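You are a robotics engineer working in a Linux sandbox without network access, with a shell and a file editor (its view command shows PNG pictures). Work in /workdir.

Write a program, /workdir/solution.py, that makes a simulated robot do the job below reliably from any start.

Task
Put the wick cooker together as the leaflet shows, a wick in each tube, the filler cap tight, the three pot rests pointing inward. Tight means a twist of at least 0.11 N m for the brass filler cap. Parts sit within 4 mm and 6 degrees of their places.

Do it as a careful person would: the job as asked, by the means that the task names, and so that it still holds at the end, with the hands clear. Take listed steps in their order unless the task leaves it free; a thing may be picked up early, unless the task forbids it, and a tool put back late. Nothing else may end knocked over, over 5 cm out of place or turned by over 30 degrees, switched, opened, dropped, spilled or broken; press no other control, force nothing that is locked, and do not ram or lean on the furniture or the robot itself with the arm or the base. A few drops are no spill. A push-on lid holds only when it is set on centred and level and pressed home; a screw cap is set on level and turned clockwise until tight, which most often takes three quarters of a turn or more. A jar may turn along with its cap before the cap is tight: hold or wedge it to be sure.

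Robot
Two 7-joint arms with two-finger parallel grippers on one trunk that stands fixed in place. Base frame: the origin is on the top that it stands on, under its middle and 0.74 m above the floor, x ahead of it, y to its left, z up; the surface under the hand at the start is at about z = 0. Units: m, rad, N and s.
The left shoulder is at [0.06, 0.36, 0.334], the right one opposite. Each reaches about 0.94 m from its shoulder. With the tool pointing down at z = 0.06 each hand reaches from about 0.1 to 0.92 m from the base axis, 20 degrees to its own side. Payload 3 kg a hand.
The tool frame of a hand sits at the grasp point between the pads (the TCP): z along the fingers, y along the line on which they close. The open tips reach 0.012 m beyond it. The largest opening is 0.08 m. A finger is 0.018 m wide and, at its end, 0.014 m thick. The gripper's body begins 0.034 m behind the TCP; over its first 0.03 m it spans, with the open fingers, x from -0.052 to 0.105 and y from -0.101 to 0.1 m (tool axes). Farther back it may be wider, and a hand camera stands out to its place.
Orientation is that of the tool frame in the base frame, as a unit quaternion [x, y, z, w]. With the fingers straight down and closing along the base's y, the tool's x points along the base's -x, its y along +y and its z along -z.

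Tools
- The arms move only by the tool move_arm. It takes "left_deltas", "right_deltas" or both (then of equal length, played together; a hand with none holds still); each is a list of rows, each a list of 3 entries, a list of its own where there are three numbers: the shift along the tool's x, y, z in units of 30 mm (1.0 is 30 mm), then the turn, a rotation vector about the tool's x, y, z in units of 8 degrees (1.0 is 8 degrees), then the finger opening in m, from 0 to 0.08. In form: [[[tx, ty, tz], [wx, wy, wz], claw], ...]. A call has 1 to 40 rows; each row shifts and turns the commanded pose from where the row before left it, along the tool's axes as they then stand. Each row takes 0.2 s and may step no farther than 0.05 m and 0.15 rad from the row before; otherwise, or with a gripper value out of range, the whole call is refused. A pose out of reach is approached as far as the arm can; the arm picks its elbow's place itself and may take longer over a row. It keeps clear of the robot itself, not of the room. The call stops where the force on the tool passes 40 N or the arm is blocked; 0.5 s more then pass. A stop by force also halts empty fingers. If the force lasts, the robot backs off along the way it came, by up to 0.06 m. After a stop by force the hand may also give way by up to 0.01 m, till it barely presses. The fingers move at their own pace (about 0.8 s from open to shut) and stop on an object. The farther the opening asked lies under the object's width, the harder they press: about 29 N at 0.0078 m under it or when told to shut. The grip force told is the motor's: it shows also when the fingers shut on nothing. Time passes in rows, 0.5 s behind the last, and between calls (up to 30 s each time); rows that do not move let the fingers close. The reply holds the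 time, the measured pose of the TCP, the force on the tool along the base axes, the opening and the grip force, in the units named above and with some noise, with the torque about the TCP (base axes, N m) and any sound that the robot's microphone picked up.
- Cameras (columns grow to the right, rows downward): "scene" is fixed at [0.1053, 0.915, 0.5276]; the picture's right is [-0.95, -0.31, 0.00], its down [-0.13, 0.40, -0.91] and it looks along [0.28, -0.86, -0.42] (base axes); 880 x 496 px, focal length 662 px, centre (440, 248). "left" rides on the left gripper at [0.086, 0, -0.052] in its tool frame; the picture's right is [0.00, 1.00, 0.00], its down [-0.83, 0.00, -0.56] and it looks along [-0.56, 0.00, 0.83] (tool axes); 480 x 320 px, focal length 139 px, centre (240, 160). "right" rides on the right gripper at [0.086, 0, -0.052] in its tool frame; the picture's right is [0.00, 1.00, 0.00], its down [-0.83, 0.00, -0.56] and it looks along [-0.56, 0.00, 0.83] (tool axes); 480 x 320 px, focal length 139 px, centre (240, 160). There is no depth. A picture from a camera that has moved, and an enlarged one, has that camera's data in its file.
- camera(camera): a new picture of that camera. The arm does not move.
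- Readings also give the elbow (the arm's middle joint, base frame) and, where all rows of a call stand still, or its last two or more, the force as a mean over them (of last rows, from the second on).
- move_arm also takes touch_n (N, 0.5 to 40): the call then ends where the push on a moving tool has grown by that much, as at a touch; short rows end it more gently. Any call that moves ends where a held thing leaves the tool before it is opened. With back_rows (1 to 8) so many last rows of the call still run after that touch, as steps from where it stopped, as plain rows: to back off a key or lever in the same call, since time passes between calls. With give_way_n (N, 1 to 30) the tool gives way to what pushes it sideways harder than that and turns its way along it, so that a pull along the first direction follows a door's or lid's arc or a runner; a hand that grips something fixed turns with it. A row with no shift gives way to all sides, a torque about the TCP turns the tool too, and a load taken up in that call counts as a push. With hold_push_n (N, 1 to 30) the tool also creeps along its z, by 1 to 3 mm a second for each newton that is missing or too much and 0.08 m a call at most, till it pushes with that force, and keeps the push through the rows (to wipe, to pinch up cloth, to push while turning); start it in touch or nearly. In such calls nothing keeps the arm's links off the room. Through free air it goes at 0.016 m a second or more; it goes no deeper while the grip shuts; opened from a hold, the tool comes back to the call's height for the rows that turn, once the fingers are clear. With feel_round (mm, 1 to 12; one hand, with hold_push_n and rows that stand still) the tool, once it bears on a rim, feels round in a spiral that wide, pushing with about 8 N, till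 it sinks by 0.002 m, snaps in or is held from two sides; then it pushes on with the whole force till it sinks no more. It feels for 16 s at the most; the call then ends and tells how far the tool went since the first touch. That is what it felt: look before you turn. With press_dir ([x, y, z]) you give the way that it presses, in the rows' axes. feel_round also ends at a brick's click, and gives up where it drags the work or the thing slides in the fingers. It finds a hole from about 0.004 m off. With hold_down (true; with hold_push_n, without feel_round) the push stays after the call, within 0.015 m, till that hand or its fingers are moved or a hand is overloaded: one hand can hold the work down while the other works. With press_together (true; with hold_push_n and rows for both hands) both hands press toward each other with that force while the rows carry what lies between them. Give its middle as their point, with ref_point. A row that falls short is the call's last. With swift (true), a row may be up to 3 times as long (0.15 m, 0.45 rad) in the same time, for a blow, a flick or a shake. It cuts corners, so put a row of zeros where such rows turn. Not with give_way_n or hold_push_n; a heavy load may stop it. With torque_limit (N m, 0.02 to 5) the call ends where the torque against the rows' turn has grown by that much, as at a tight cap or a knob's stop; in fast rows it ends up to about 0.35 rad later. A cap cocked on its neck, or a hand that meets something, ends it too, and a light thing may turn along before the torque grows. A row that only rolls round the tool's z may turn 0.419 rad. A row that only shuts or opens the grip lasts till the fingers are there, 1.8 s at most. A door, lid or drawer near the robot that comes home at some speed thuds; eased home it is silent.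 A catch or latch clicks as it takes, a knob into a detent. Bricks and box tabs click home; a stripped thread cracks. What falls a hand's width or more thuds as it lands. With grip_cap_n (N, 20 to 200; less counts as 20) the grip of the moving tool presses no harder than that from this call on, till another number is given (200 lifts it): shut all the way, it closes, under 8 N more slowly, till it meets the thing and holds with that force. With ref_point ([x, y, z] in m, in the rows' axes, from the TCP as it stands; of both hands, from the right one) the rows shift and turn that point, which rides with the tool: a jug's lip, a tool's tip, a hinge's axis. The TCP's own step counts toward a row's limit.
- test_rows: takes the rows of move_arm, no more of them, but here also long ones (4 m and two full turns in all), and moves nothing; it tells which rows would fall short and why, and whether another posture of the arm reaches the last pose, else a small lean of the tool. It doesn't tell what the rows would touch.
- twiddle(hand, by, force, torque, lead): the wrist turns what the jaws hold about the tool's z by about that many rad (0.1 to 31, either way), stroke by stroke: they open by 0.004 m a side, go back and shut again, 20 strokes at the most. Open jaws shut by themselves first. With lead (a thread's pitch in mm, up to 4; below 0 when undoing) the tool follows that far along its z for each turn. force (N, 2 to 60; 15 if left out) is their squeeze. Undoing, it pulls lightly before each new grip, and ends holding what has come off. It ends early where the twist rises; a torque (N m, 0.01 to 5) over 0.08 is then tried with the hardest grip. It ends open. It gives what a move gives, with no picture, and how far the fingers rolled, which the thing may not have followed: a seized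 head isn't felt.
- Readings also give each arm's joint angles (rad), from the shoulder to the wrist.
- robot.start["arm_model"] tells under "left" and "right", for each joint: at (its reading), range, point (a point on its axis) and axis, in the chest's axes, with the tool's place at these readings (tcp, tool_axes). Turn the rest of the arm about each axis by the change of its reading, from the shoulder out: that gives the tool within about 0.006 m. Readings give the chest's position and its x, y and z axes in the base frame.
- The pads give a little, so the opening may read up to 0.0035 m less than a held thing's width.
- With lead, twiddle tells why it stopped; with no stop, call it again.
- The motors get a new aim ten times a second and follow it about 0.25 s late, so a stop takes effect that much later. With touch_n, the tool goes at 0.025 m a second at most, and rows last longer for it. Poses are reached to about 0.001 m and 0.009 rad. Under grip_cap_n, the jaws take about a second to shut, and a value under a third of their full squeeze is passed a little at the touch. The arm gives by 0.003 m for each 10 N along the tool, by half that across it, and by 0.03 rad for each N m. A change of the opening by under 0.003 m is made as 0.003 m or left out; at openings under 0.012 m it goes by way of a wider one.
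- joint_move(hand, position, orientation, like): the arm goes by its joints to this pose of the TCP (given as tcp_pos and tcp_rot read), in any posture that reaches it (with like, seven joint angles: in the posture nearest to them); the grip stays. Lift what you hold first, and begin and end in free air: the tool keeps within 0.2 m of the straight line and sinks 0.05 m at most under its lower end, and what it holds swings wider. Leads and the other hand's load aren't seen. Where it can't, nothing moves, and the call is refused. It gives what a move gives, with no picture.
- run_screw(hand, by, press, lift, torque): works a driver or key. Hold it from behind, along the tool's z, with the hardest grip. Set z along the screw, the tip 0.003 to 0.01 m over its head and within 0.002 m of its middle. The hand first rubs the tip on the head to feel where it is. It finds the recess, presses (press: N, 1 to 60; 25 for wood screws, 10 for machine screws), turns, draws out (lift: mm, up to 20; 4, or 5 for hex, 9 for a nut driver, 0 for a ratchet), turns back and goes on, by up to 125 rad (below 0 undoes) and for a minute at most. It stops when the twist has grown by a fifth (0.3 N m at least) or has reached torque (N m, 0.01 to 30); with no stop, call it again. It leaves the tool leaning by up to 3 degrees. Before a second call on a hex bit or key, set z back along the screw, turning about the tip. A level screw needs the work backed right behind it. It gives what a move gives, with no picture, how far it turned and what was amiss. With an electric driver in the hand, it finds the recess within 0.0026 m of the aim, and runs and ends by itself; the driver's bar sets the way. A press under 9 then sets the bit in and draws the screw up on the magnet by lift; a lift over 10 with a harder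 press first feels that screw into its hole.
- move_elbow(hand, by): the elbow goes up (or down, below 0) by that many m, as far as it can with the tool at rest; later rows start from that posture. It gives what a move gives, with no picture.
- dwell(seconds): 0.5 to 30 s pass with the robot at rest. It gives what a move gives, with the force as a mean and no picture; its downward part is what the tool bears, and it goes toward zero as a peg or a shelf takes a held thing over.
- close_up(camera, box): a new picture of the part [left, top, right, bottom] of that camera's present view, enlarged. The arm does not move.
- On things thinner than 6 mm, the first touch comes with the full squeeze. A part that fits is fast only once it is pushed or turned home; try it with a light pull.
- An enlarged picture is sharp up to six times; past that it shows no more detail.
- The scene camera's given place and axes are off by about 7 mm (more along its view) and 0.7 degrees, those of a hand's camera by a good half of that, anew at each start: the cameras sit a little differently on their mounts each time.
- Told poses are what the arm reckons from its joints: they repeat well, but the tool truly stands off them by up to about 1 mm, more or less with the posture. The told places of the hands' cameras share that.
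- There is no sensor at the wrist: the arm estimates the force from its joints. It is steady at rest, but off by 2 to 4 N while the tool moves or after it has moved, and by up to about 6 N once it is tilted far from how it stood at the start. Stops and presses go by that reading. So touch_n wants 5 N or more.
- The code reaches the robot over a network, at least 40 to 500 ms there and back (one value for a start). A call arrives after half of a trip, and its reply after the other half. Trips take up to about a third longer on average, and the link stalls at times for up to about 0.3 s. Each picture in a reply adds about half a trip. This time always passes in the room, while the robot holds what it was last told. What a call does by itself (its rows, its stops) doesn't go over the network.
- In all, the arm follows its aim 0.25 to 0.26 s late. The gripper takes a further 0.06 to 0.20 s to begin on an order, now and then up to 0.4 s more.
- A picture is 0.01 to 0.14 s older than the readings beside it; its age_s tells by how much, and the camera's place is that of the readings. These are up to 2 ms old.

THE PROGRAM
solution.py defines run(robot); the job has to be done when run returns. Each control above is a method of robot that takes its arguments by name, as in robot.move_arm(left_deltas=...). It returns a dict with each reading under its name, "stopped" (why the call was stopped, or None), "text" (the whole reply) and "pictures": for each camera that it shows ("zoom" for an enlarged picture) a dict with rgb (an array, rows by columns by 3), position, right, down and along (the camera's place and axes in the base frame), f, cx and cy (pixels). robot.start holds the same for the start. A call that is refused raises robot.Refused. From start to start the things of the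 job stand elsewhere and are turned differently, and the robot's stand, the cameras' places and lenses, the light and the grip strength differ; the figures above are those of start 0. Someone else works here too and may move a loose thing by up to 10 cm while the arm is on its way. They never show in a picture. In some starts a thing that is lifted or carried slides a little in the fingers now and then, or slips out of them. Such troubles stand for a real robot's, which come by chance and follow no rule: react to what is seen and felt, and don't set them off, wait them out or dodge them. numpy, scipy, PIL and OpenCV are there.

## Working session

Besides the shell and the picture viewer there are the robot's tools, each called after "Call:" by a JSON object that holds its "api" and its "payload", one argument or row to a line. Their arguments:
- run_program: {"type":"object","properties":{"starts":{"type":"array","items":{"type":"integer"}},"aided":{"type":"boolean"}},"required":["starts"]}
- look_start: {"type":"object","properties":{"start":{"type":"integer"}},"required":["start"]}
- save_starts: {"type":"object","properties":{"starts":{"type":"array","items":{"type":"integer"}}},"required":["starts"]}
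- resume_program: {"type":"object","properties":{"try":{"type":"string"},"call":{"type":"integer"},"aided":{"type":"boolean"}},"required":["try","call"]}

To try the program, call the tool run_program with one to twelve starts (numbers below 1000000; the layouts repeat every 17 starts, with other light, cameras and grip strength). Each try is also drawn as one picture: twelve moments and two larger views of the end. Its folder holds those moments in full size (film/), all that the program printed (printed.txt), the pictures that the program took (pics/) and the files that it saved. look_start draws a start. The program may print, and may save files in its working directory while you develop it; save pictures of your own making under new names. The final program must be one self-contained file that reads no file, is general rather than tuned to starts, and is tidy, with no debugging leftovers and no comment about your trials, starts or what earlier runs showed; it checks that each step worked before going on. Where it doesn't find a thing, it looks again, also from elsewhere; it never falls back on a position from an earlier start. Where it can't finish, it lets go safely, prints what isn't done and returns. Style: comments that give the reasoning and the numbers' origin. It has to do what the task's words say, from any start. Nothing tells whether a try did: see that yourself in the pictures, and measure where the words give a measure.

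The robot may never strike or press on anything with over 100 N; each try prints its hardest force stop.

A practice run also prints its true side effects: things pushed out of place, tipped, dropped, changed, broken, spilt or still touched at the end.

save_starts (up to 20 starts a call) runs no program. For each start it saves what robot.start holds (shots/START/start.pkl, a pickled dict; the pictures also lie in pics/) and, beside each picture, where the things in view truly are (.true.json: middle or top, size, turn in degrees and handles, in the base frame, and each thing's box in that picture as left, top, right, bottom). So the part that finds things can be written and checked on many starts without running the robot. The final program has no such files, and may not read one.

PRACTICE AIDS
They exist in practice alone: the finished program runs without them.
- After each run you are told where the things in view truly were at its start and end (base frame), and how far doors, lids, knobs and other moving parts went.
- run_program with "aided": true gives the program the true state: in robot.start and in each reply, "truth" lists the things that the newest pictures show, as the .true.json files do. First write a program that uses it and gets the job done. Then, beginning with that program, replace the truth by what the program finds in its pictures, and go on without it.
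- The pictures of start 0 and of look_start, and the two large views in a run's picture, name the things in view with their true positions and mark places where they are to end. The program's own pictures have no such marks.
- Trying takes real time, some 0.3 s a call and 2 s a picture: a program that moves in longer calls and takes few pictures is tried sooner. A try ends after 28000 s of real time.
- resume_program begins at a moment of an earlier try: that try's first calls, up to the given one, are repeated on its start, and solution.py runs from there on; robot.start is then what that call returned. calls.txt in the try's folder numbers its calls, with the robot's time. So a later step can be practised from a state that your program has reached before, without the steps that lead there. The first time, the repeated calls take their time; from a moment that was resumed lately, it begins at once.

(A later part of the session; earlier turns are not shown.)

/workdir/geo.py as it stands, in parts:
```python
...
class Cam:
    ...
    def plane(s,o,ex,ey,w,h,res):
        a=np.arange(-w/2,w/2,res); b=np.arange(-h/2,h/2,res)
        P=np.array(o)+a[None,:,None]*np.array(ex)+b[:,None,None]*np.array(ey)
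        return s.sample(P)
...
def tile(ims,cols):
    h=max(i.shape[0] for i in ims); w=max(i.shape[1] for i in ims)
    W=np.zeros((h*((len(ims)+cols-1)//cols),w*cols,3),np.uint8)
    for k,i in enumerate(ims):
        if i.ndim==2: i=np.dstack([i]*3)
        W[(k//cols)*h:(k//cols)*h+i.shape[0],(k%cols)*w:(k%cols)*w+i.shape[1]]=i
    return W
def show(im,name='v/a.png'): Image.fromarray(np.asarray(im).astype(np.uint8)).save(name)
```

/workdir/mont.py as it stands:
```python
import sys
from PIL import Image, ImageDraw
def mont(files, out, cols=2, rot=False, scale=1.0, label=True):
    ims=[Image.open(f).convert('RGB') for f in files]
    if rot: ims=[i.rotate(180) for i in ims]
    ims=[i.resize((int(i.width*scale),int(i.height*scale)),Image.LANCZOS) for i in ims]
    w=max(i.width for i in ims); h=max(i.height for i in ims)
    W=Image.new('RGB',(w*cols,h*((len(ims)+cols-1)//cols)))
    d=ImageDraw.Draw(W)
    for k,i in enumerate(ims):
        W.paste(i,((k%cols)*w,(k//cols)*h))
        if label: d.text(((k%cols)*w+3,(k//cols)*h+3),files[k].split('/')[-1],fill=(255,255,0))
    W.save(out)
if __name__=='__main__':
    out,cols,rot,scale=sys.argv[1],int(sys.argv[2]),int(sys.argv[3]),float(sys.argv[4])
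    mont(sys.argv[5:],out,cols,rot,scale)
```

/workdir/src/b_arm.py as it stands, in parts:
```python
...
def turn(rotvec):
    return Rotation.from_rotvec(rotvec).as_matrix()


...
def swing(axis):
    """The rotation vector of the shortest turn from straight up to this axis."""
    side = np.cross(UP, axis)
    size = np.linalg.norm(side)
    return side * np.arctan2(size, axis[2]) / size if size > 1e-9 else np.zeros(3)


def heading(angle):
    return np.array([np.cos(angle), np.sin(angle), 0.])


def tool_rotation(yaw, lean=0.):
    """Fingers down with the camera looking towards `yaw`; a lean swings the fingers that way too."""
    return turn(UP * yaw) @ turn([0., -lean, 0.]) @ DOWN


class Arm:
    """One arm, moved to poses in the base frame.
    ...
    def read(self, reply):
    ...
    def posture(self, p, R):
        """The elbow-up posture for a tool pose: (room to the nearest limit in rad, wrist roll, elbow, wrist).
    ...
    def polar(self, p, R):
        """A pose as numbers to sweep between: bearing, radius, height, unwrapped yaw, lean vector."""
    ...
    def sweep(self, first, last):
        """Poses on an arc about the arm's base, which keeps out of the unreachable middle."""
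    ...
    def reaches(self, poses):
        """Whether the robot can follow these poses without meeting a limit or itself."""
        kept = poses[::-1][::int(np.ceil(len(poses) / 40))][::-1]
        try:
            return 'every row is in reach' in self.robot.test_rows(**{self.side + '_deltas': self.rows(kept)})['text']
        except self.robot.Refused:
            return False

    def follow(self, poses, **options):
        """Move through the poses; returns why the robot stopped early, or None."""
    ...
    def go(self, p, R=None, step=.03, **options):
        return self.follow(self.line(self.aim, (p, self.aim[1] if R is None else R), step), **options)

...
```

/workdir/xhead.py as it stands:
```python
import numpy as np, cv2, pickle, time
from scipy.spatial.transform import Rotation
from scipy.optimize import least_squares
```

Call:
{"api": "resume_program", "payload": {
  "try": "009_start0",
  "call": 87,
  "aided": true
}}

```text
start 0: the program ran to its end; ended at 180 s after 10 calls; force stops 0; side effects: none; picture: runs/011_start0/film.png
truly, at the start (base frame, m): green fuel tank middle [0.362, 0.068, 0.062], turned -90.0 degrees; cotton wick middle [0.252, -0.102, 0.041], turned -90.0 degrees; cotton wick middle [0.252, -0.15, 0.041], turned -90.0 degrees; cotton wick middle [0.252, -0.198, 0.041], turned -90.0 degrees; cotton wick middle [0.302, -0.102, 0.041], turned -90.0 degrees; cotton wick middle [0.302, -0.15, 0.041], turned -90.0 degrees; cotton wick middle [0.302, -0.198, 0.041], turned -90.0 degrees; narrow burner sleeve middle [0.311, 0.404, 0.051], turned -13.0 degrees; wide burner sleeve middle [0.281, 0.271, 0.051], turned 110.0 degrees; wind shield middle [0.432, 0.278, 0.054], turned -90.0 degrees;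 flame spreader middle [0.257, -0.258, 0.021], turned -87.0 degrees; iron pot rest middle [0.438, -0.097, 0.072], turned 0.0 degrees; iron pot rest middle [0.438, -0.147, 0.072], turned 0.0 degrees; iron pot rest middle [0.439, -0.197, 0.072], turned 0.0 degrees; brass filler cap middle [0.443, -0.26, 0.016], turned 75.0 degrees; leaflet middle [0.627, 0.105, 0.133], turned -90.0 degrees
truly, at the end (base frame, m): green fuel tank middle [0.362, 0.068, 0.062], turned -90.0 degrees; cotton wick middle [0.252, -0.102, 0.041], turned -90.0 degrees; cotton wick middle [0.252, -0.15, 0.041], turned -90.0 degrees; cotton wick middle [0.362, 0.031, 0.106], turned -61.0 degrees; cotton wick middle [0.302, -0.15, 0.041], turned -90.0 degrees; cotton wick middle [0.302, -0.198, 0.041], turned -90.0 degrees; narrow burner sleeve middle [0.363, 0.07, 0.116], turned -103.0 degrees; wide burner sleeve middle [0.362, 0.068, 0.116], turned 110.0 degrees; wind shield middle [0.362, 0.069, 0.109], turned -91.0 degrees; flame spreader middle [0.279, -0.237, 0.021], turned -87.0 degrees; iron pot rest middle [0.438, -0.097, 0.072], turned 0.0 degrees; iron pot rest middle [0.438, -0.147, 0.072], turned 0.0 degrees; iron pot rest middle [0.438, -0.197, 0.072], turned 0.0 degrees; brass filler cap middle [0.443, -0.26, 0.016], turned 75.0 degrees; blue work board middle [0.362, 0.068, 0.018], turned -90.0 degrees; orange t-shirt middle [0.326, 0.58, 0.046], its own corners (two of the hem, then the upper outer ends) [[0.283, 0.481, 0.002], [0.301, 0.513, 0.001], [0.366, 0.483, 0.031], [0.351, 0.483, 0.004]], the middle of its top edge [0.347, 0.638, 0.079], 12% lying open
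['stopped', 'text', 'time_s', 'left_tcp_pos', 'left_tcp_rot', 'left_contact_force', 'left_ft_torque', 'left_grip_width', 'left_gripper_force', 'left_joint angles', 'left_elbow', 'right_tcp_pos', 'right_tcp_rot', 'right_contact_force', 'right_ft_torque', 'right_grip_width', 'right_gripper_force', 'right_joint angles', 'right_elbow', 'chest position', 'chest axes', 'taken', 'truth', 'pictures', 'arm_model']
[ 0.4197 -0.3802  0.3503] [0.3625 0.0039 0.28  ]
spreader None
None
None
grip [ 0.2581 -0.2561  0.0363] F [-1.7  0.2  2.2] w 0.0
```

```bash
cd /workdir; ls runs/011_start0/pics; python3 mont.py v/a.png 2 1 1.3 $(ls runs/011_start0/pics/*zoom.png); cat runs/011_start0/pics/*zoom.json | head -c 1500; for f in runs/009_start0/pics/*_right.json; do echo $f; done; ls runs/009_start0/pics/*true* 2>/dev/null
```

```text
111_left.json
111_left.png
117_zoom.json
117_zoom.png
120_zoom.json
120_zoom.png
122_zoom.json
122_zoom.png
123_zoom.json
123_zoom.png
{"position": [0.2022, -0.2853, 0.1165], "right": [-0.4687, 0.8833, 0.0028], "down": [0.857, 0.4539, 0.2439], "along": [0.2141, 0.1167, -0.9698], "f": 278.4, "cx": 240.0, "cy": 120.0, "age_s": 0.027}{"position": [0.2027, -0.2854, 0.1155], "right": [-0.4687, 0.8834, 0.0024], "down": [0.857, 0.454, 0.2441], "along": [0.2145, 0.1164, -0.9697], "f": 278.4, "cx": 240.0, "cy": 120.0, "age_s": 0.038}{"position": [0.3538, -0.1851, 0.3518], "right": [-0.9975, 0.0708, 0.0019], "down": [0.0596, 0.8242, 0.5632], "along": [0.0382, 0.5619, -0.8263], "f": 278.4, "cx": 240.0, "cy": 280.0, "age_s": 0.022}{"position": [0.1053, 0.915, 0.5276], "right": [-0.9497, -0.3132, 0.0], "down": [-0.1311, 0.3976, -0.9081], "along": [0.2844, -0.8624, -0.4187], "f": 2051.1, "cx": 347.0, "cy": 210.8, "age_s": 0.089}runs/009_start0/pics/000_right.json
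runs/009_start0/pics/012_right.json
runs/009_start0/pics/017_right.json
runs/009_start0/pics/019_right.json
runs/009_start0/pics/023_right.json
runs/009_start0/pics/033_right.json
runs/009_start0/pics/039_right.json
runs/009_start0/pics/041_right.json
runs/009_start0/pics/045_right.json
runs/009_start0/pics/121_right.json
runs/009_start0/pics/126_right.json
runs/009_start0/pics/128_right.json
runs/009_start0/pics/132_right.json
runs/009_start0/pics/141_right.json
runs/009_start0/pics/146_right.json
runs/009_start0/pics/148_right.json
runs/009_start0/pics/151_right.json
```

View /workdir/v/a.png

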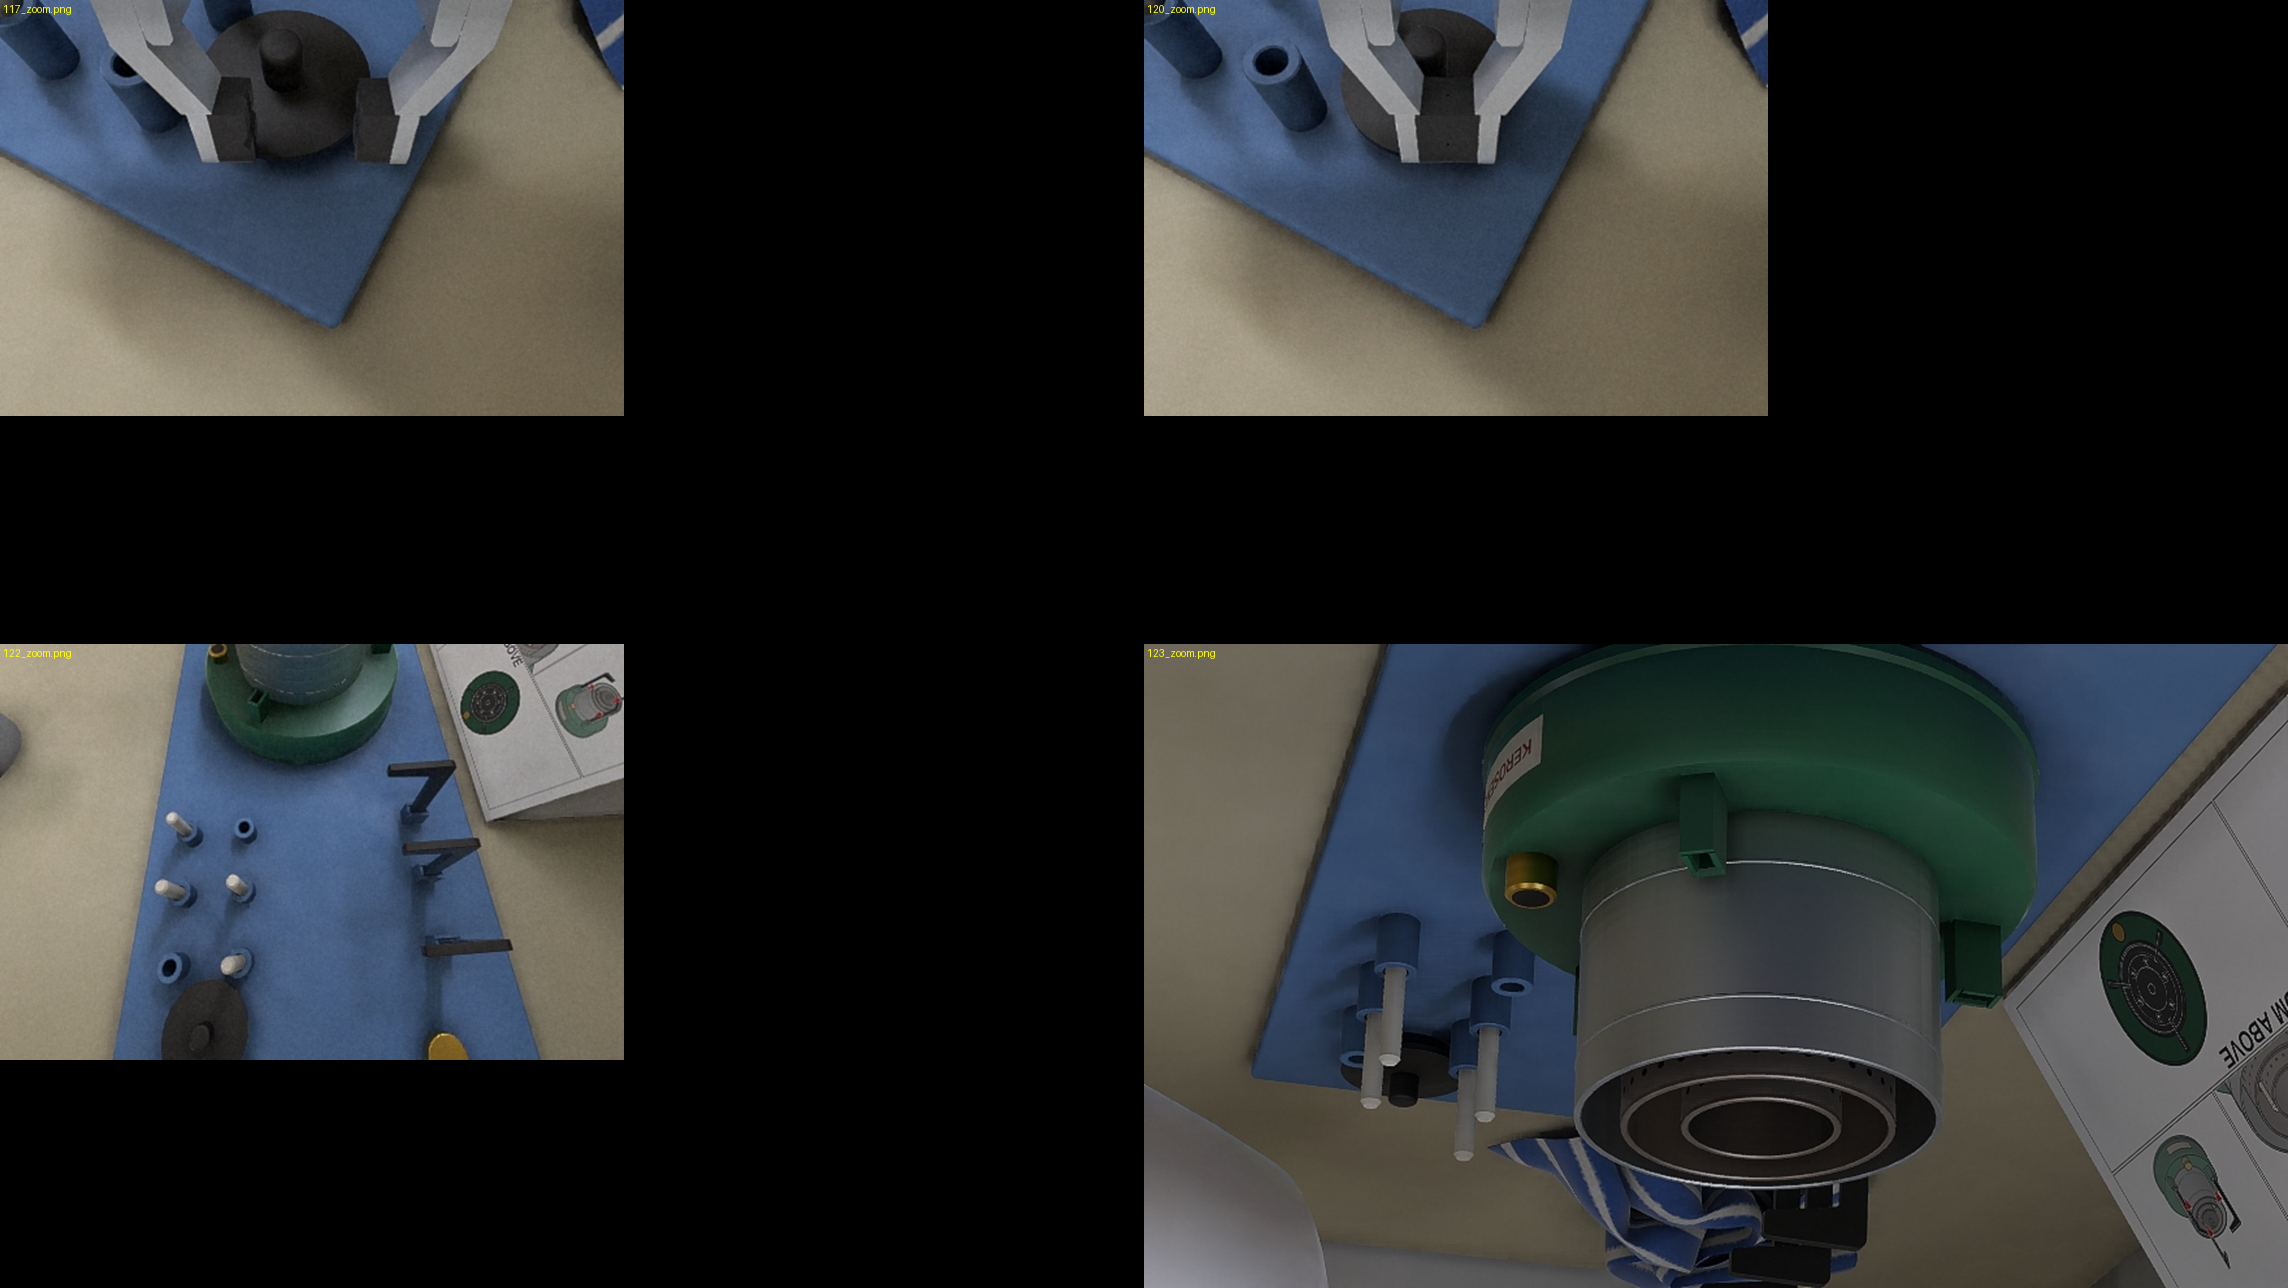

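```bash
cd /workdir
cat > x12.py <<'E'

CAM=np.array([.086,0,-.052])
LOG=[]
def shoot(robot,a,tag,pts=None):
    if pts is None:
        r=robot.camera(camera=a.side); pic=r['pictures'][a.side]
    else:
        ax=a.R@np.array([[0,1,0],[-.8268,0,-.5624],[-.5624,0,.8268]]).T
        d=(np.array(pts)-(a.p+a.R@CAM))@ax
        uv=np.clip([240,160]+139.2*d[:,:2]/np.maximum(d[:,2:],.01),0,[480,320])
        lo,hi=uv.min(0),uv.max(0)
        k=int(np.clip(np.ceil(((hi-lo)/[3,2]).max()),27,160))
        c=np.clip(np.round((lo+hi)/2-np.array([1.5,1])*k),0,[480-3*k,320-2*k]).astype(int)
        r=robot.close_up(camera=a.side,box=[int(c[0]),int(c[1]),int(c[0]+3*k),int(c[1]+2*k)]); pic=r['pictures']['zoom']
    LOG.append(dict(tag=tag,side=a.side,p=a.p,R=a.R,w=a.width,pic=pic,truth=r.get('truth')))
    return r
def ring(c,r,zs):
    return [np.r_[c[:2],z]+r*heading(t) for t in np.arange(12)*np.pi/6 for z in zs]
def move(a,p,R):
    poses=a.sweep(a.aim,(p,R))
    if not a.reaches(poses): print('unreachable',a.side,p.round(3)); return False
    s=a.follow(poses)
    if s: print('stopped',s)
    return True
def options(a,target,dist,zmin):
    out=[]
    for lean,beta in ((0,28),(-45,17)):
        for yaw in np.arange(24)*np.pi/12:
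            R=tool_rotation(yaw,np.radians(lean))
            ray=R@[-np.sin(np.radians(beta)),0,np.cos(np.radians(beta))]
            d=dist
            while (target-d*ray-R@CAM)[2]<zmin: d+=.01
            p=target-d*ray-R@CAM
            room,roll,_,_=a.posture(p,R)
            if room>.12 and p[0]<.56: out.append((p,R,ray,lean,a.polar(p,R)))
    return out
def views(robot,a,tag,target,dist,zmin,pts,n,mix=False):
    opts=options(a,target,dist,zmin); done=[]
    while len(done)<n and opts:
        here=a.polar(*a.aim)
        def cost(o):
            spread=min([np.linalg.norm(o[2]-d[2]) for d in done]+[.6])
            c=np.linalg.norm((o[4]-here)*[1,3,3,1,1,1])-8*spread
            if mix and done: c+=3*(o[3]==done[-1][3])
            return c
        o=opts.pop(int(np.argmin([cost(o) for o in opts])))
        if move(a,o[0],o[1]): shoot(robot,a,tag,pts); done.append(o)
def run(robot):
    A={s:Arm(robot,s) for s in ('left','right')}
    for a in A.values():
        if a.p[2]<.33: a.go(np.r_[a.p[:2],.33])
    R0=tool_rotation(0,-.4)
    truth={}
    def note(r):
        for t in r['truth']: truth[(t['name'],tuple(t['centre']))]=t
    for a,y in ((A['left'],.25),(A['right'],-.3)):
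        move(a,np.array([.42,y,.34]),R0); note(shoot(robot,a,'wide'))
    T=np.array([k[1] for k in truth if 'tank' in k[0]][0])
    for side in ('right','left'):
        a=A[side]; o=A['left' if side=='right' else 'right']; g=a.sign
        move(o,np.array([.45,max(T[1],0)+.42 if g<0 else T[1]-.45,.36]),tool_rotation(0))
        region=[[x,T[1]+g*y,.03] for x in ((.18,.55) if g<0 else (.03,.52)) for y in (.03,.45)]
        for x,y in ((.33,.12),(.48,.24),(.33,.34)):
            c=np.array([x,T[1]+g*y,.42])
            if move(a,c-R0@CAM,R0):
                note(shoot(robot,a,'wide')); shoot(robot,a,'survey',region)
        top=np.r_[T[:2],.116]
        views(robot,a,'tubes',top,.15,.17,ring(T,.056,[.116]),5,True)
        views(robot,a,'tank',np.r_[T[:2],.09],.22,.2,ring(T,.11,[.06,.1]),2)
        names=('cap','spreader','wick','rest') if g<0 else ('narrow','wide','shield')
        for n in names:
            ts=[t for k,t in truth.items() if n in k[0]]
            if not ts: print('no',n); continue
            c=np.mean([t['centre'] for t in ts],0); h=ts[0]['size'][2]
            pts=sum([ring(np.array(t['centre']),t['size'][0]/2+.015,[0,h+.012]) for t in ts],[])
            views(robot,a,n,c,.17,.18,pts,2)
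        a.go(np.r_[a.p[:2],.3])
    pickle.dump(LOG,open('log.pkl','wb'))
E
cat xhead.py src/b_arm.py x12.py > solution.py
```

```text
(no output)
```

Call:
{"api": "run_program", "payload": {
  "starts": [4,15],
  "aided": true
}}

```text
start 4: the program ran to its end; ended at 117 s after 123 calls; force stops 0; side effects: none; picture: runs/012_start4/film.png
truly, at the start (base frame, m): green fuel tank middle [0.362, 0.018, 0.062], turned -90.0 degrees; cotton wick middle [0.252, -0.152, 0.041], turned -90.0 degrees; cotton wick middle [0.252, -0.2, 0.041], turned -90.0 degrees; cotton wick middle [0.252, -0.248, 0.041], turned -90.0 degrees; cotton wick middle [0.302, -0.152, 0.041], turned -90.0 degrees; cotton wick middle [0.302, -0.2, 0.041], turned -90.0 degrees; cotton wick middle [0.302, -0.248, 0.041], turned -90.0 degrees; narrow burner sleeve middle [0.304, 0.39, 0.049], turned -100.0 degrees; wide burner sleeve middle [0.184, 0.265, 0.048], turned 6.0 degrees; wind shield middle [0.432, 0.228, 0.054], turned -90.0 degrees; flame spreader middle [0.281, -0.334, 0.021], turned -1.0 degrees; iron pot rest middle [0.438, -0.147, 0.072], turned 0.0 degrees; iron pot rest middle [0.438, -0.197, 0.072], turned 0.0 degrees; iron pot rest middle [0.438, -0.247, 0.072], turned 0.0 degrees; brass filler cap middle [0.361, -0.303, 0.016], turned -117.0 degrees; leaflet middle [0.633, 0.014, 0.133], turned -90.0 degrees
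truly, at the end (base frame, m): green fuel tank middle [0.362, 0.018, 0.062], turned -90.0 degrees; cotton wick middle [0.252, -0.152, 0.041], turned -90.0 degrees; cotton wick middle [0.252, -0.2, 0.041], turned -90.0 degrees; cotton wick middle [0.252, -0.248, 0.041], turned -90.0 degrees; cotton wick middle [0.302, -0.152, 0.041], turned -90.0 degrees; cotton wick middle [0.302, -0.2, 0.041], turned -90.0 degrees; cotton wick middle [0.302, -0.248, 0.041], turned -90.0 degrees; narrow burner sleeve middle [0.304, 0.39, 0.049], turned -100.0 degrees; wide burner sleeve middle [0.184, 0.265, 0.048], turned 6.0 degrees; wind shield middle [0.432, 0.228, 0.054], turned -90.0 degrees; flame spreader middle [0.281, -0.334, 0.021], turned -1.0 degrees; iron pot rest middle [0.438, -0.147, 0.072], turned 0.0 degrees; iron pot rest middle [0.438, -0.197, 0.072], turned 0.0 degrees; iron pot rest middle [0.438, -0.247, 0.072], turned 0.0 degrees; brass filler cap middle [0.361, -0.303, 0.016], turned -117.0 degrees; blue napkin middle [0.461, -0.438, 0.018], its own corners [[0.342, -0.411, 0.001], [0.454, -0.382, 0.001], [0.538, -0.381, 0.001], [0.454, -0.553, 0.001]], 26% lying open
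unreachable left [ 0.294 -0.1    0.204]
unreachable left [ 0.265 -0.079  0.204]

start 15: the program ran to its end; ended at 112 s after 124 calls; force stops 0; side effects: none; picture: runs/012_start15/film.png
truly, at the start (base frame, m): green fuel tank middle [0.362, -0.182, 0.062], turned -90.0 degrees; cotton wick middle [0.252, -0.352, 0.041], turned -90.0 degrees; cotton wick middle [0.252, -0.4, 0.041], turned -90.0 degrees; cotton wick middle [0.252, -0.448, 0.041], turned -90.0 degrees; cotton wick middle [0.302, -0.352, 0.041], turned -90.0 degrees; cotton wick middle [0.302, -0.4, 0.041], turned -90.0 degrees; cotton wick middle [0.302, -0.448, 0.041], turned -90.0 degrees; narrow burner sleeve middle [0.324, 0.197, 0.047], turned 94.0 degrees; wind shield middle [0.432, 0.028, 0.054], turned -90.0 degrees; flame spreader middle [0.342, -0.504, 0.021], turned -90.0 degrees; iron pot rest middle [0.439, -0.347, 0.072], turned 0.0 degrees; iron pot rest middle [0.439, -0.397, 0.072], turned 0.0 degrees; iron pot rest middle [0.439, -0.447, 0.072], turned 0.0 degrees; brass filler cap middle [0.262, -0.551, 0.013], turned -86.0 degrees; leaflet middle [0.622, -0.182, 0.133], turned -90.0 degrees; blue napkin middle [0.461, -0.638, 0.018], its own corners [[0.342, -0.611, 0.001], [0.454, -0.582, 0.001], [0.538, -0.58, 0.001], [0.454, -0.753, 0.001]], 26% lying open
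truly, at the end (base frame, m): green fuel tank middle [0.362, -0.182, 0.062], turned -90.0 degrees; cotton wick middle [0.252, -0.352, 0.041], turned -90.0 degrees; cotton wick middle [0.252, -0.4, 0.041], turned -90.0 degrees; cotton wick middle [0.252, -0.448, 0.041], turned -90.0 degrees; cotton wick middle [0.302, -0.352, 0.041], turned -90.0 degrees; cotton wick middle [0.302, -0.4, 0.041], turned -90.0 degrees; cotton wick middle [0.302, -0.448, 0.041], turned -90.0 degrees; narrow burner sleeve middle [0.324, 0.197, 0.047], turned 94.0 degrees; wide burner sleeve middle [0.159, 0.152, 0.043], turned 13.0 degrees; wind shield middle [0.432, 0.028, 0.054], turned -90.0 degrees; flame spreader middle [0.342, -0.504, 0.021], turned -90.0 degrees; iron pot rest middle [0.439, -0.347, 0.072], turned 0.0 degrees; iron pot rest middle [0.439, -0.397, 0.072], turned 0.0 degrees; iron pot rest middle [0.439, -0.447, 0.072], turned 0.0 degrees; brass filler cap middle [0.262, -0.551, 0.013], turned -86.0 degrees; blue napkin middle [0.461, -0.638, 0.018], its own corners [[0.342, -0.611, 0.001], [0.454, -0.582, 0.001], [0.538, -0.58, 0.001], [0.454, -0.753, 0.001]], 26% lying open
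stopped stopped in row 10 (right hand): the arm was blocked; the commanded pose is now the measured one
stopped stopped in row 6 (right hand): the arm was blocked (hand on something outside); the commanded pose is now the measured one
unreachable left [ 0.285 -0.259  0.177]
unreachable left [0.052 0.045 0.184]
stopped stopped in row 9 (left hand): the arm was blocked (hand on something outside); the commanded pose is now the measured one
```

View /workdir/runs/012_start15/film.png

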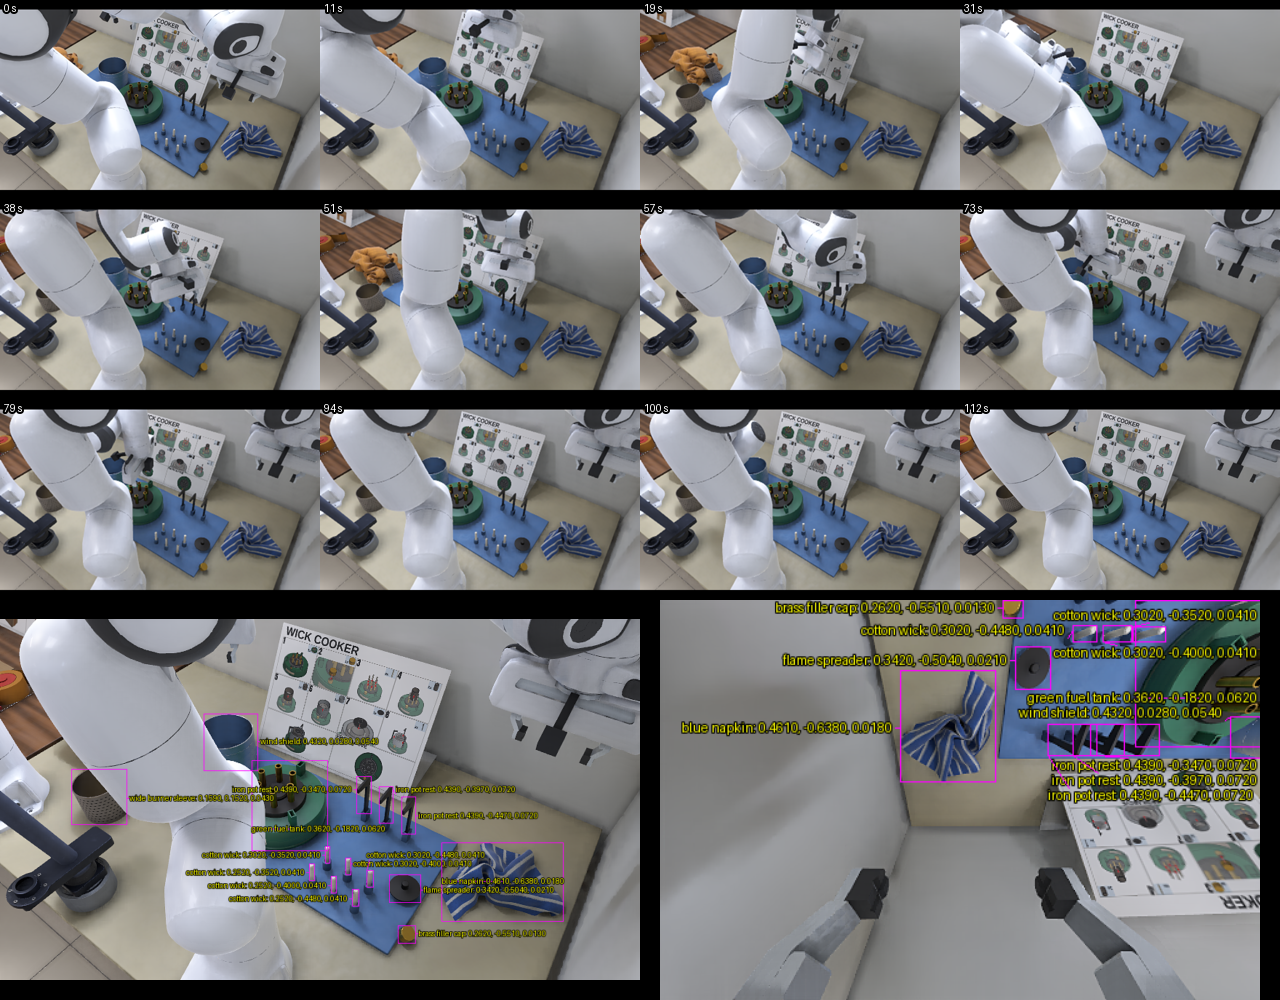

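```bash
cd /workdir; cat > lg.py <<'E'
import pickle,sys
exec(open('xhead.py').read()); exec(open('src/b_arm.py').read())
log=pickle.load(open(sys.argv[1]+'/log.pkl','rb'))
for i,L in enumerate(log):
    lean=swing(-L['R'][:,2]); flat=turn(-lean)@L['R']
    print(i,L['tag'],L['side'],L['p'].round(3),'yaw %.0f'%np.degrees(np.arctan2(-flat[1,0],-flat[0,0])),'lean',np.degrees(lean[:2]).round(0),L['pic']['f'])
E
python3 lg.py runs/012_start15; cat runs/012_start15/calls.txt | awk '{printf "%s:%s:%s ", $1,$2,substr($4,1,4)}'
```

```text
0 wide left [0.42 0.25 0.34] yaw -0 lean [-0. 23.] 139.2
1 wide right [ 0.42  -0.299  0.34 ] yaw 0 lean [-0. 23.] 139.2
2 wide right [ 0.39  -0.302  0.338] yaw 0 lean [-0. 23.] 139.2
3 survey right [ 0.39  -0.302  0.338] yaw 0 lean [-0. 23.] 327.5
4 wide right [ 0.539 -0.424  0.339] yaw 0 lean [ 0. 23.] 139.2
5 survey right [ 0.539 -0.424  0.339] yaw 0 lean [ 0. 23.] 281.9
6 wide right [ 0.388 -0.522  0.338] yaw 0 lean [ 0. 23.] 139.2
7 survey right [ 0.388 -0.522  0.338] yaw 0 lean [ 0. 23.] 327.5
8 tubes right [ 0.467 -0.21   0.177] yaw -15 lean [12. 43.] 543.1
9 tubes right [ 0.378 -0.186  0.196] yaw -15 lean [-0.  0.] 463.9
10 tubes right [ 0.39  -0.077  0.178] yaw 75 lean [-43.  11.] 543.1
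11 tubes right [ 0.366 -0.167  0.197] yaw 75 lean [ 0. -0.] 473.8
12 tubes right [ 0.308 -0.088  0.178] yaw 120 lean [-39. -22.] 517.9
13 tank right [ 0.294 -0.064  0.205] yaw 120 lean [-39. -23.] 342.6
14 tank right [ 0.37  -0.197  0.232] yaw 120 lean [-0.  0.] 318.1
15 cap right [ 0.344 -0.408  0.18 ] yaw 60 lean [-39.  22.] 824.8
16 cap right [ 0.42  -0.594  0.18 ] yaw -15 lean [12. 44.] 824.8
17 spreader right [ 0.501 -0.547  0.188] yaw -15 lean [12. 44.] 824.8
18 spreader right [ 0.418 -0.626  0.188] yaw -57 lean [30. 19.] 795.3
19 wick right [ 0.351 -0.531  0.182] yaw -60 lean [39. 23.] 463.9
20 wick right [ 0.422 -0.361  0.182] yaw 15 lean [-12.  44.] 571.0
21 rest right [ 0.543 -0.33   0.186] yaw 29 lean [-22.  39.] 383.9
22 rest right [ 0.437 -0.399  0.188] yaw 30 lean [-0.  0.] 337.4
23 wide left [ 0.389 -0.062  0.337] yaw 0 lean [ 0. 23.] 139.2
24 survey left [ 0.389 -0.062  0.337] yaw 0 lean [ 0. 23.] 224.9
25 wide left [0.539 0.059 0.339] yaw 0 lean [-0. 23.] 139.2
26 survey left [0.539 0.059 0.339] yaw 0 lean [-0. 23.] 300.9
27 wide left [0.389 0.158 0.338] yaw 0 lean [-0. 23.] 139.2
28 survey left [0.389 0.158 0.338] yaw 0 lean [-0. 23.] 224.9
29 tubes left [ 0.377 -0.182  0.196] yaw -0 lean [-0.  0.] 454.5
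30 tubes left [ 0.471 -0.182  0.177] yaw 0 lean [-0. 45.] 517.9
31 tubes left [ 0.365 -0.197  0.196] yaw -75 lean [ 0. -0.] 473.8
32 tubes left [ 0.439 -0.105  0.177] yaw 45 lean [-32.  32.] 543.1
33 tubes left [ 0.376 -0.175  0.197] yaw 30 lean [ 0. -0.] 454.5
34 tank left [ 0.347 -0.191  0.232] yaw 30 lean [0. 0.] 318.1
35 tank left [ 0.481 -0.114  0.204] yaw 30 lean [-22.  39.] 342.6
36 narrow left [0.469 0.235 0.187] yaw 15 lean [-12.  43.] 618.6
37 narrow left [0.4   0.066 0.187] yaw -60 lean [39. 23.] 601.9
38 wide left [0.235 0.022 0.184] yaw -60 lean [39. 23.] 463.9
39 wide left [0.306 0.191 0.184] yaw 15 lean [-12.  43.] 473.8
40 shield left [0.544 0.101 0.185] yaw 30 lean [-22.  39.] 390.7
41 shield left [0.421 0.022 0.187] yaw 30 lean [-0. -0.] 342.6
1:1.3:move 2:2.6:move 3:2.7:test 4:5.5:move 5:5.5:came 6:5.6:test 7:8.0:move 8:8.0:came 9:8.1:test 10:10.1:move 11:10.1:test 12:10.9:move 13:11.0:came 14:11.1:clos 15:11.1:test 16:13.3:move 17:13.4:came 18:13.5:clos 19:13.6:test 20:15.5:move 21:15.6:came 22:15.7:clos 23:15.8:test 24:18.9:move 25:18.9:clos 26:19.0:test 27:21.4:move 28:21.4:clos 29:21.5:test 30:25.5:move 31:25.6:clos 32:25.7:test 33:28.0:move 34:28.1:clos 35:28.2:test 36:30.9:move 37:31.0:clos 38:31.1:test 39:31.9:move 40:31.9:clos 41:32.0:test 42:34.5:move 43:34.5:clos 44:34.6:test 45:37.8:move 46:37.9:clos 47:38.0:test 48:41.5:move 49:41.6:clos 50:41.7:test 51:43.3:move 52:43.3:clos 53:43.4:test 54:45.9:move 55:46.0:clos 56:46.1:test 57:47.7:move 58:47.7:clos 59:47.8:test 60:51.4:move 61:51.5:clos 62:51.6:test 63:54.4:move 64:54.5:clos 65:54.6:test 66:57.0:move 67:57.0:clos 68:58.8:move 69:58.9:test 70:61.2:move 71:61.3:test 72:65.3:move 73:65.3:came 74:65.4:clos 75:65.5:test 76:67.5:move 77:67.5:came 78:67.6:clos 79:67.7:test 80:69.7:move 81:69.7:came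 82:69.8:clos 83:69.9:test 84:73.1:move 85:73.2:clos 86:73.3:test 87:75.6:move 88:75.7:clos 89:75.8:test 90:79.3:move 91:79.4:clos 92:79.5:test 93:79.6:test 94:84.1:move 95:84.2:clos 96:84.3:test 97:86.6:move 98:86.7:clos 99:86.8:test 100:88.2:move 101:88.2:clos 102:88.3:test 103:90.7:move 104:90.8:clos 105:90.8:test 106:94.0:move 107:94.1:clos 108:94.2:test 109:97.7:move 110:97.8:clos 111:97.9:test 112:99.9:move 113:99.9:clos 114:100.0:test 115:100.1:test 116:103.8:move 117:103.8:clos 118:104.0:test 119:107.4:move 120:107.5:clos 121:107.6:test 122:109.9:move 123:110.0:clos 124:111.8:move 
```

```bash
cd /workdir; python3 - <<'E'
from geo import *
ims=[]
for s in (4,15):
    log=pickle.load(open(f'runs/012_start{s}/log.pkl','rb'))
    for i in (6,27):
        cam=Cam(log[i]['pic'])
        im=cam.plane([.4,-.1,0],[0,-1,0],[-1,0,0],1.6,1.0,.002).copy()
        for y in np.arange(-.9,.71,.1): im[::4,min(799,int((.7-y)/.002))]=(255,0,0)
        for x in np.arange(0,.81,.1): im[int((.9-x)/.002),::4]=(255,0,0)
        im[:,350]=(0,255,0); im[450,:]=(0,255,0)
        ims.append(im)
show(tile(ims,2))
E
```

```text
(no output)
```

View /workdir/v/a.png

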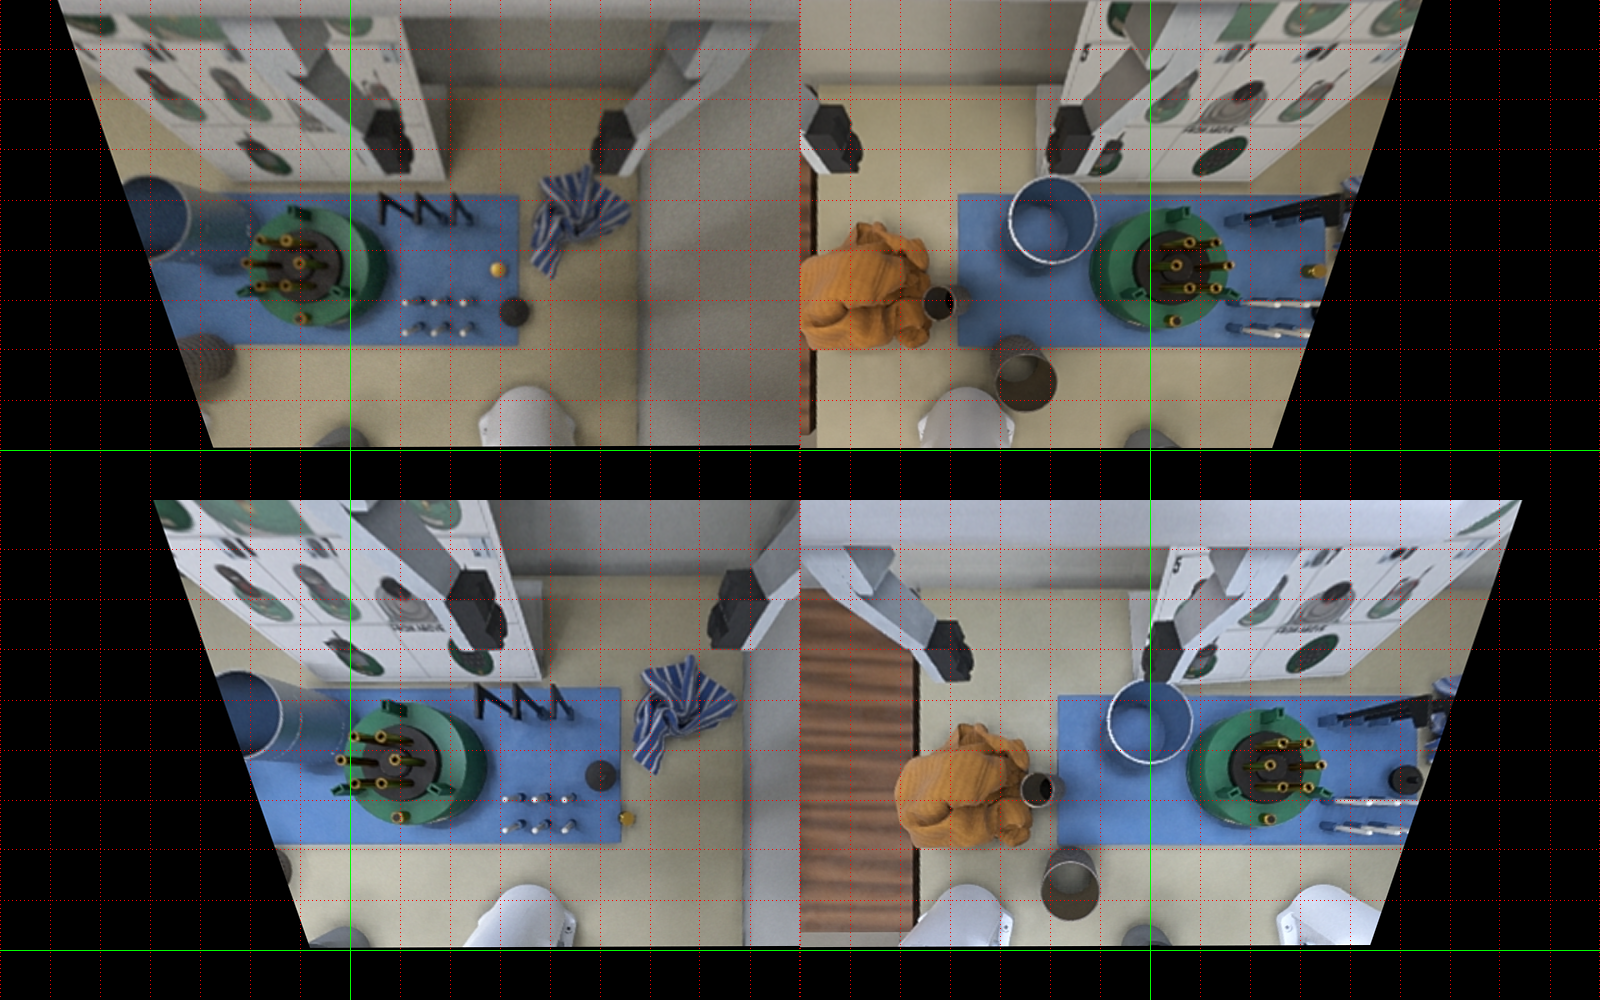

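```bash
cd /workdir
python3 - <<'E'
s=open('/workdir/x12.py').read()
s=s.replace("if room>.12 and p[0]<.56:","fl=p-.207*R[:,2]\n            if room>.12 and p[0]<TT[0]+.15 and fl[0]<TT[0]+.26 and fl[1]>TT[1]-.49:")
s=s.replace("LOG=[]","LOG=[]; TT=np.zeros(2)")
s=s.replace("    for side in ('right','left'):","    TT[:]=T[:2]\n    for side in ('right','left'):")
s=s.replace("T[1]-.45,.36","T[1]-.42,.36").replace("c=np.array([x,T[1]+g*y,.42])","c=np.array([x+T[0]-.37,T[1]+g*y,.42])")
s=s.replace("shoot(robot,a,'wide')","shoot(robot,a,'whole')")
open('/workdir/x12.py','w').write(s)
E
cat xhead.py src/b_arm.py x12.py > solution.py
```

```text
(no output)
```

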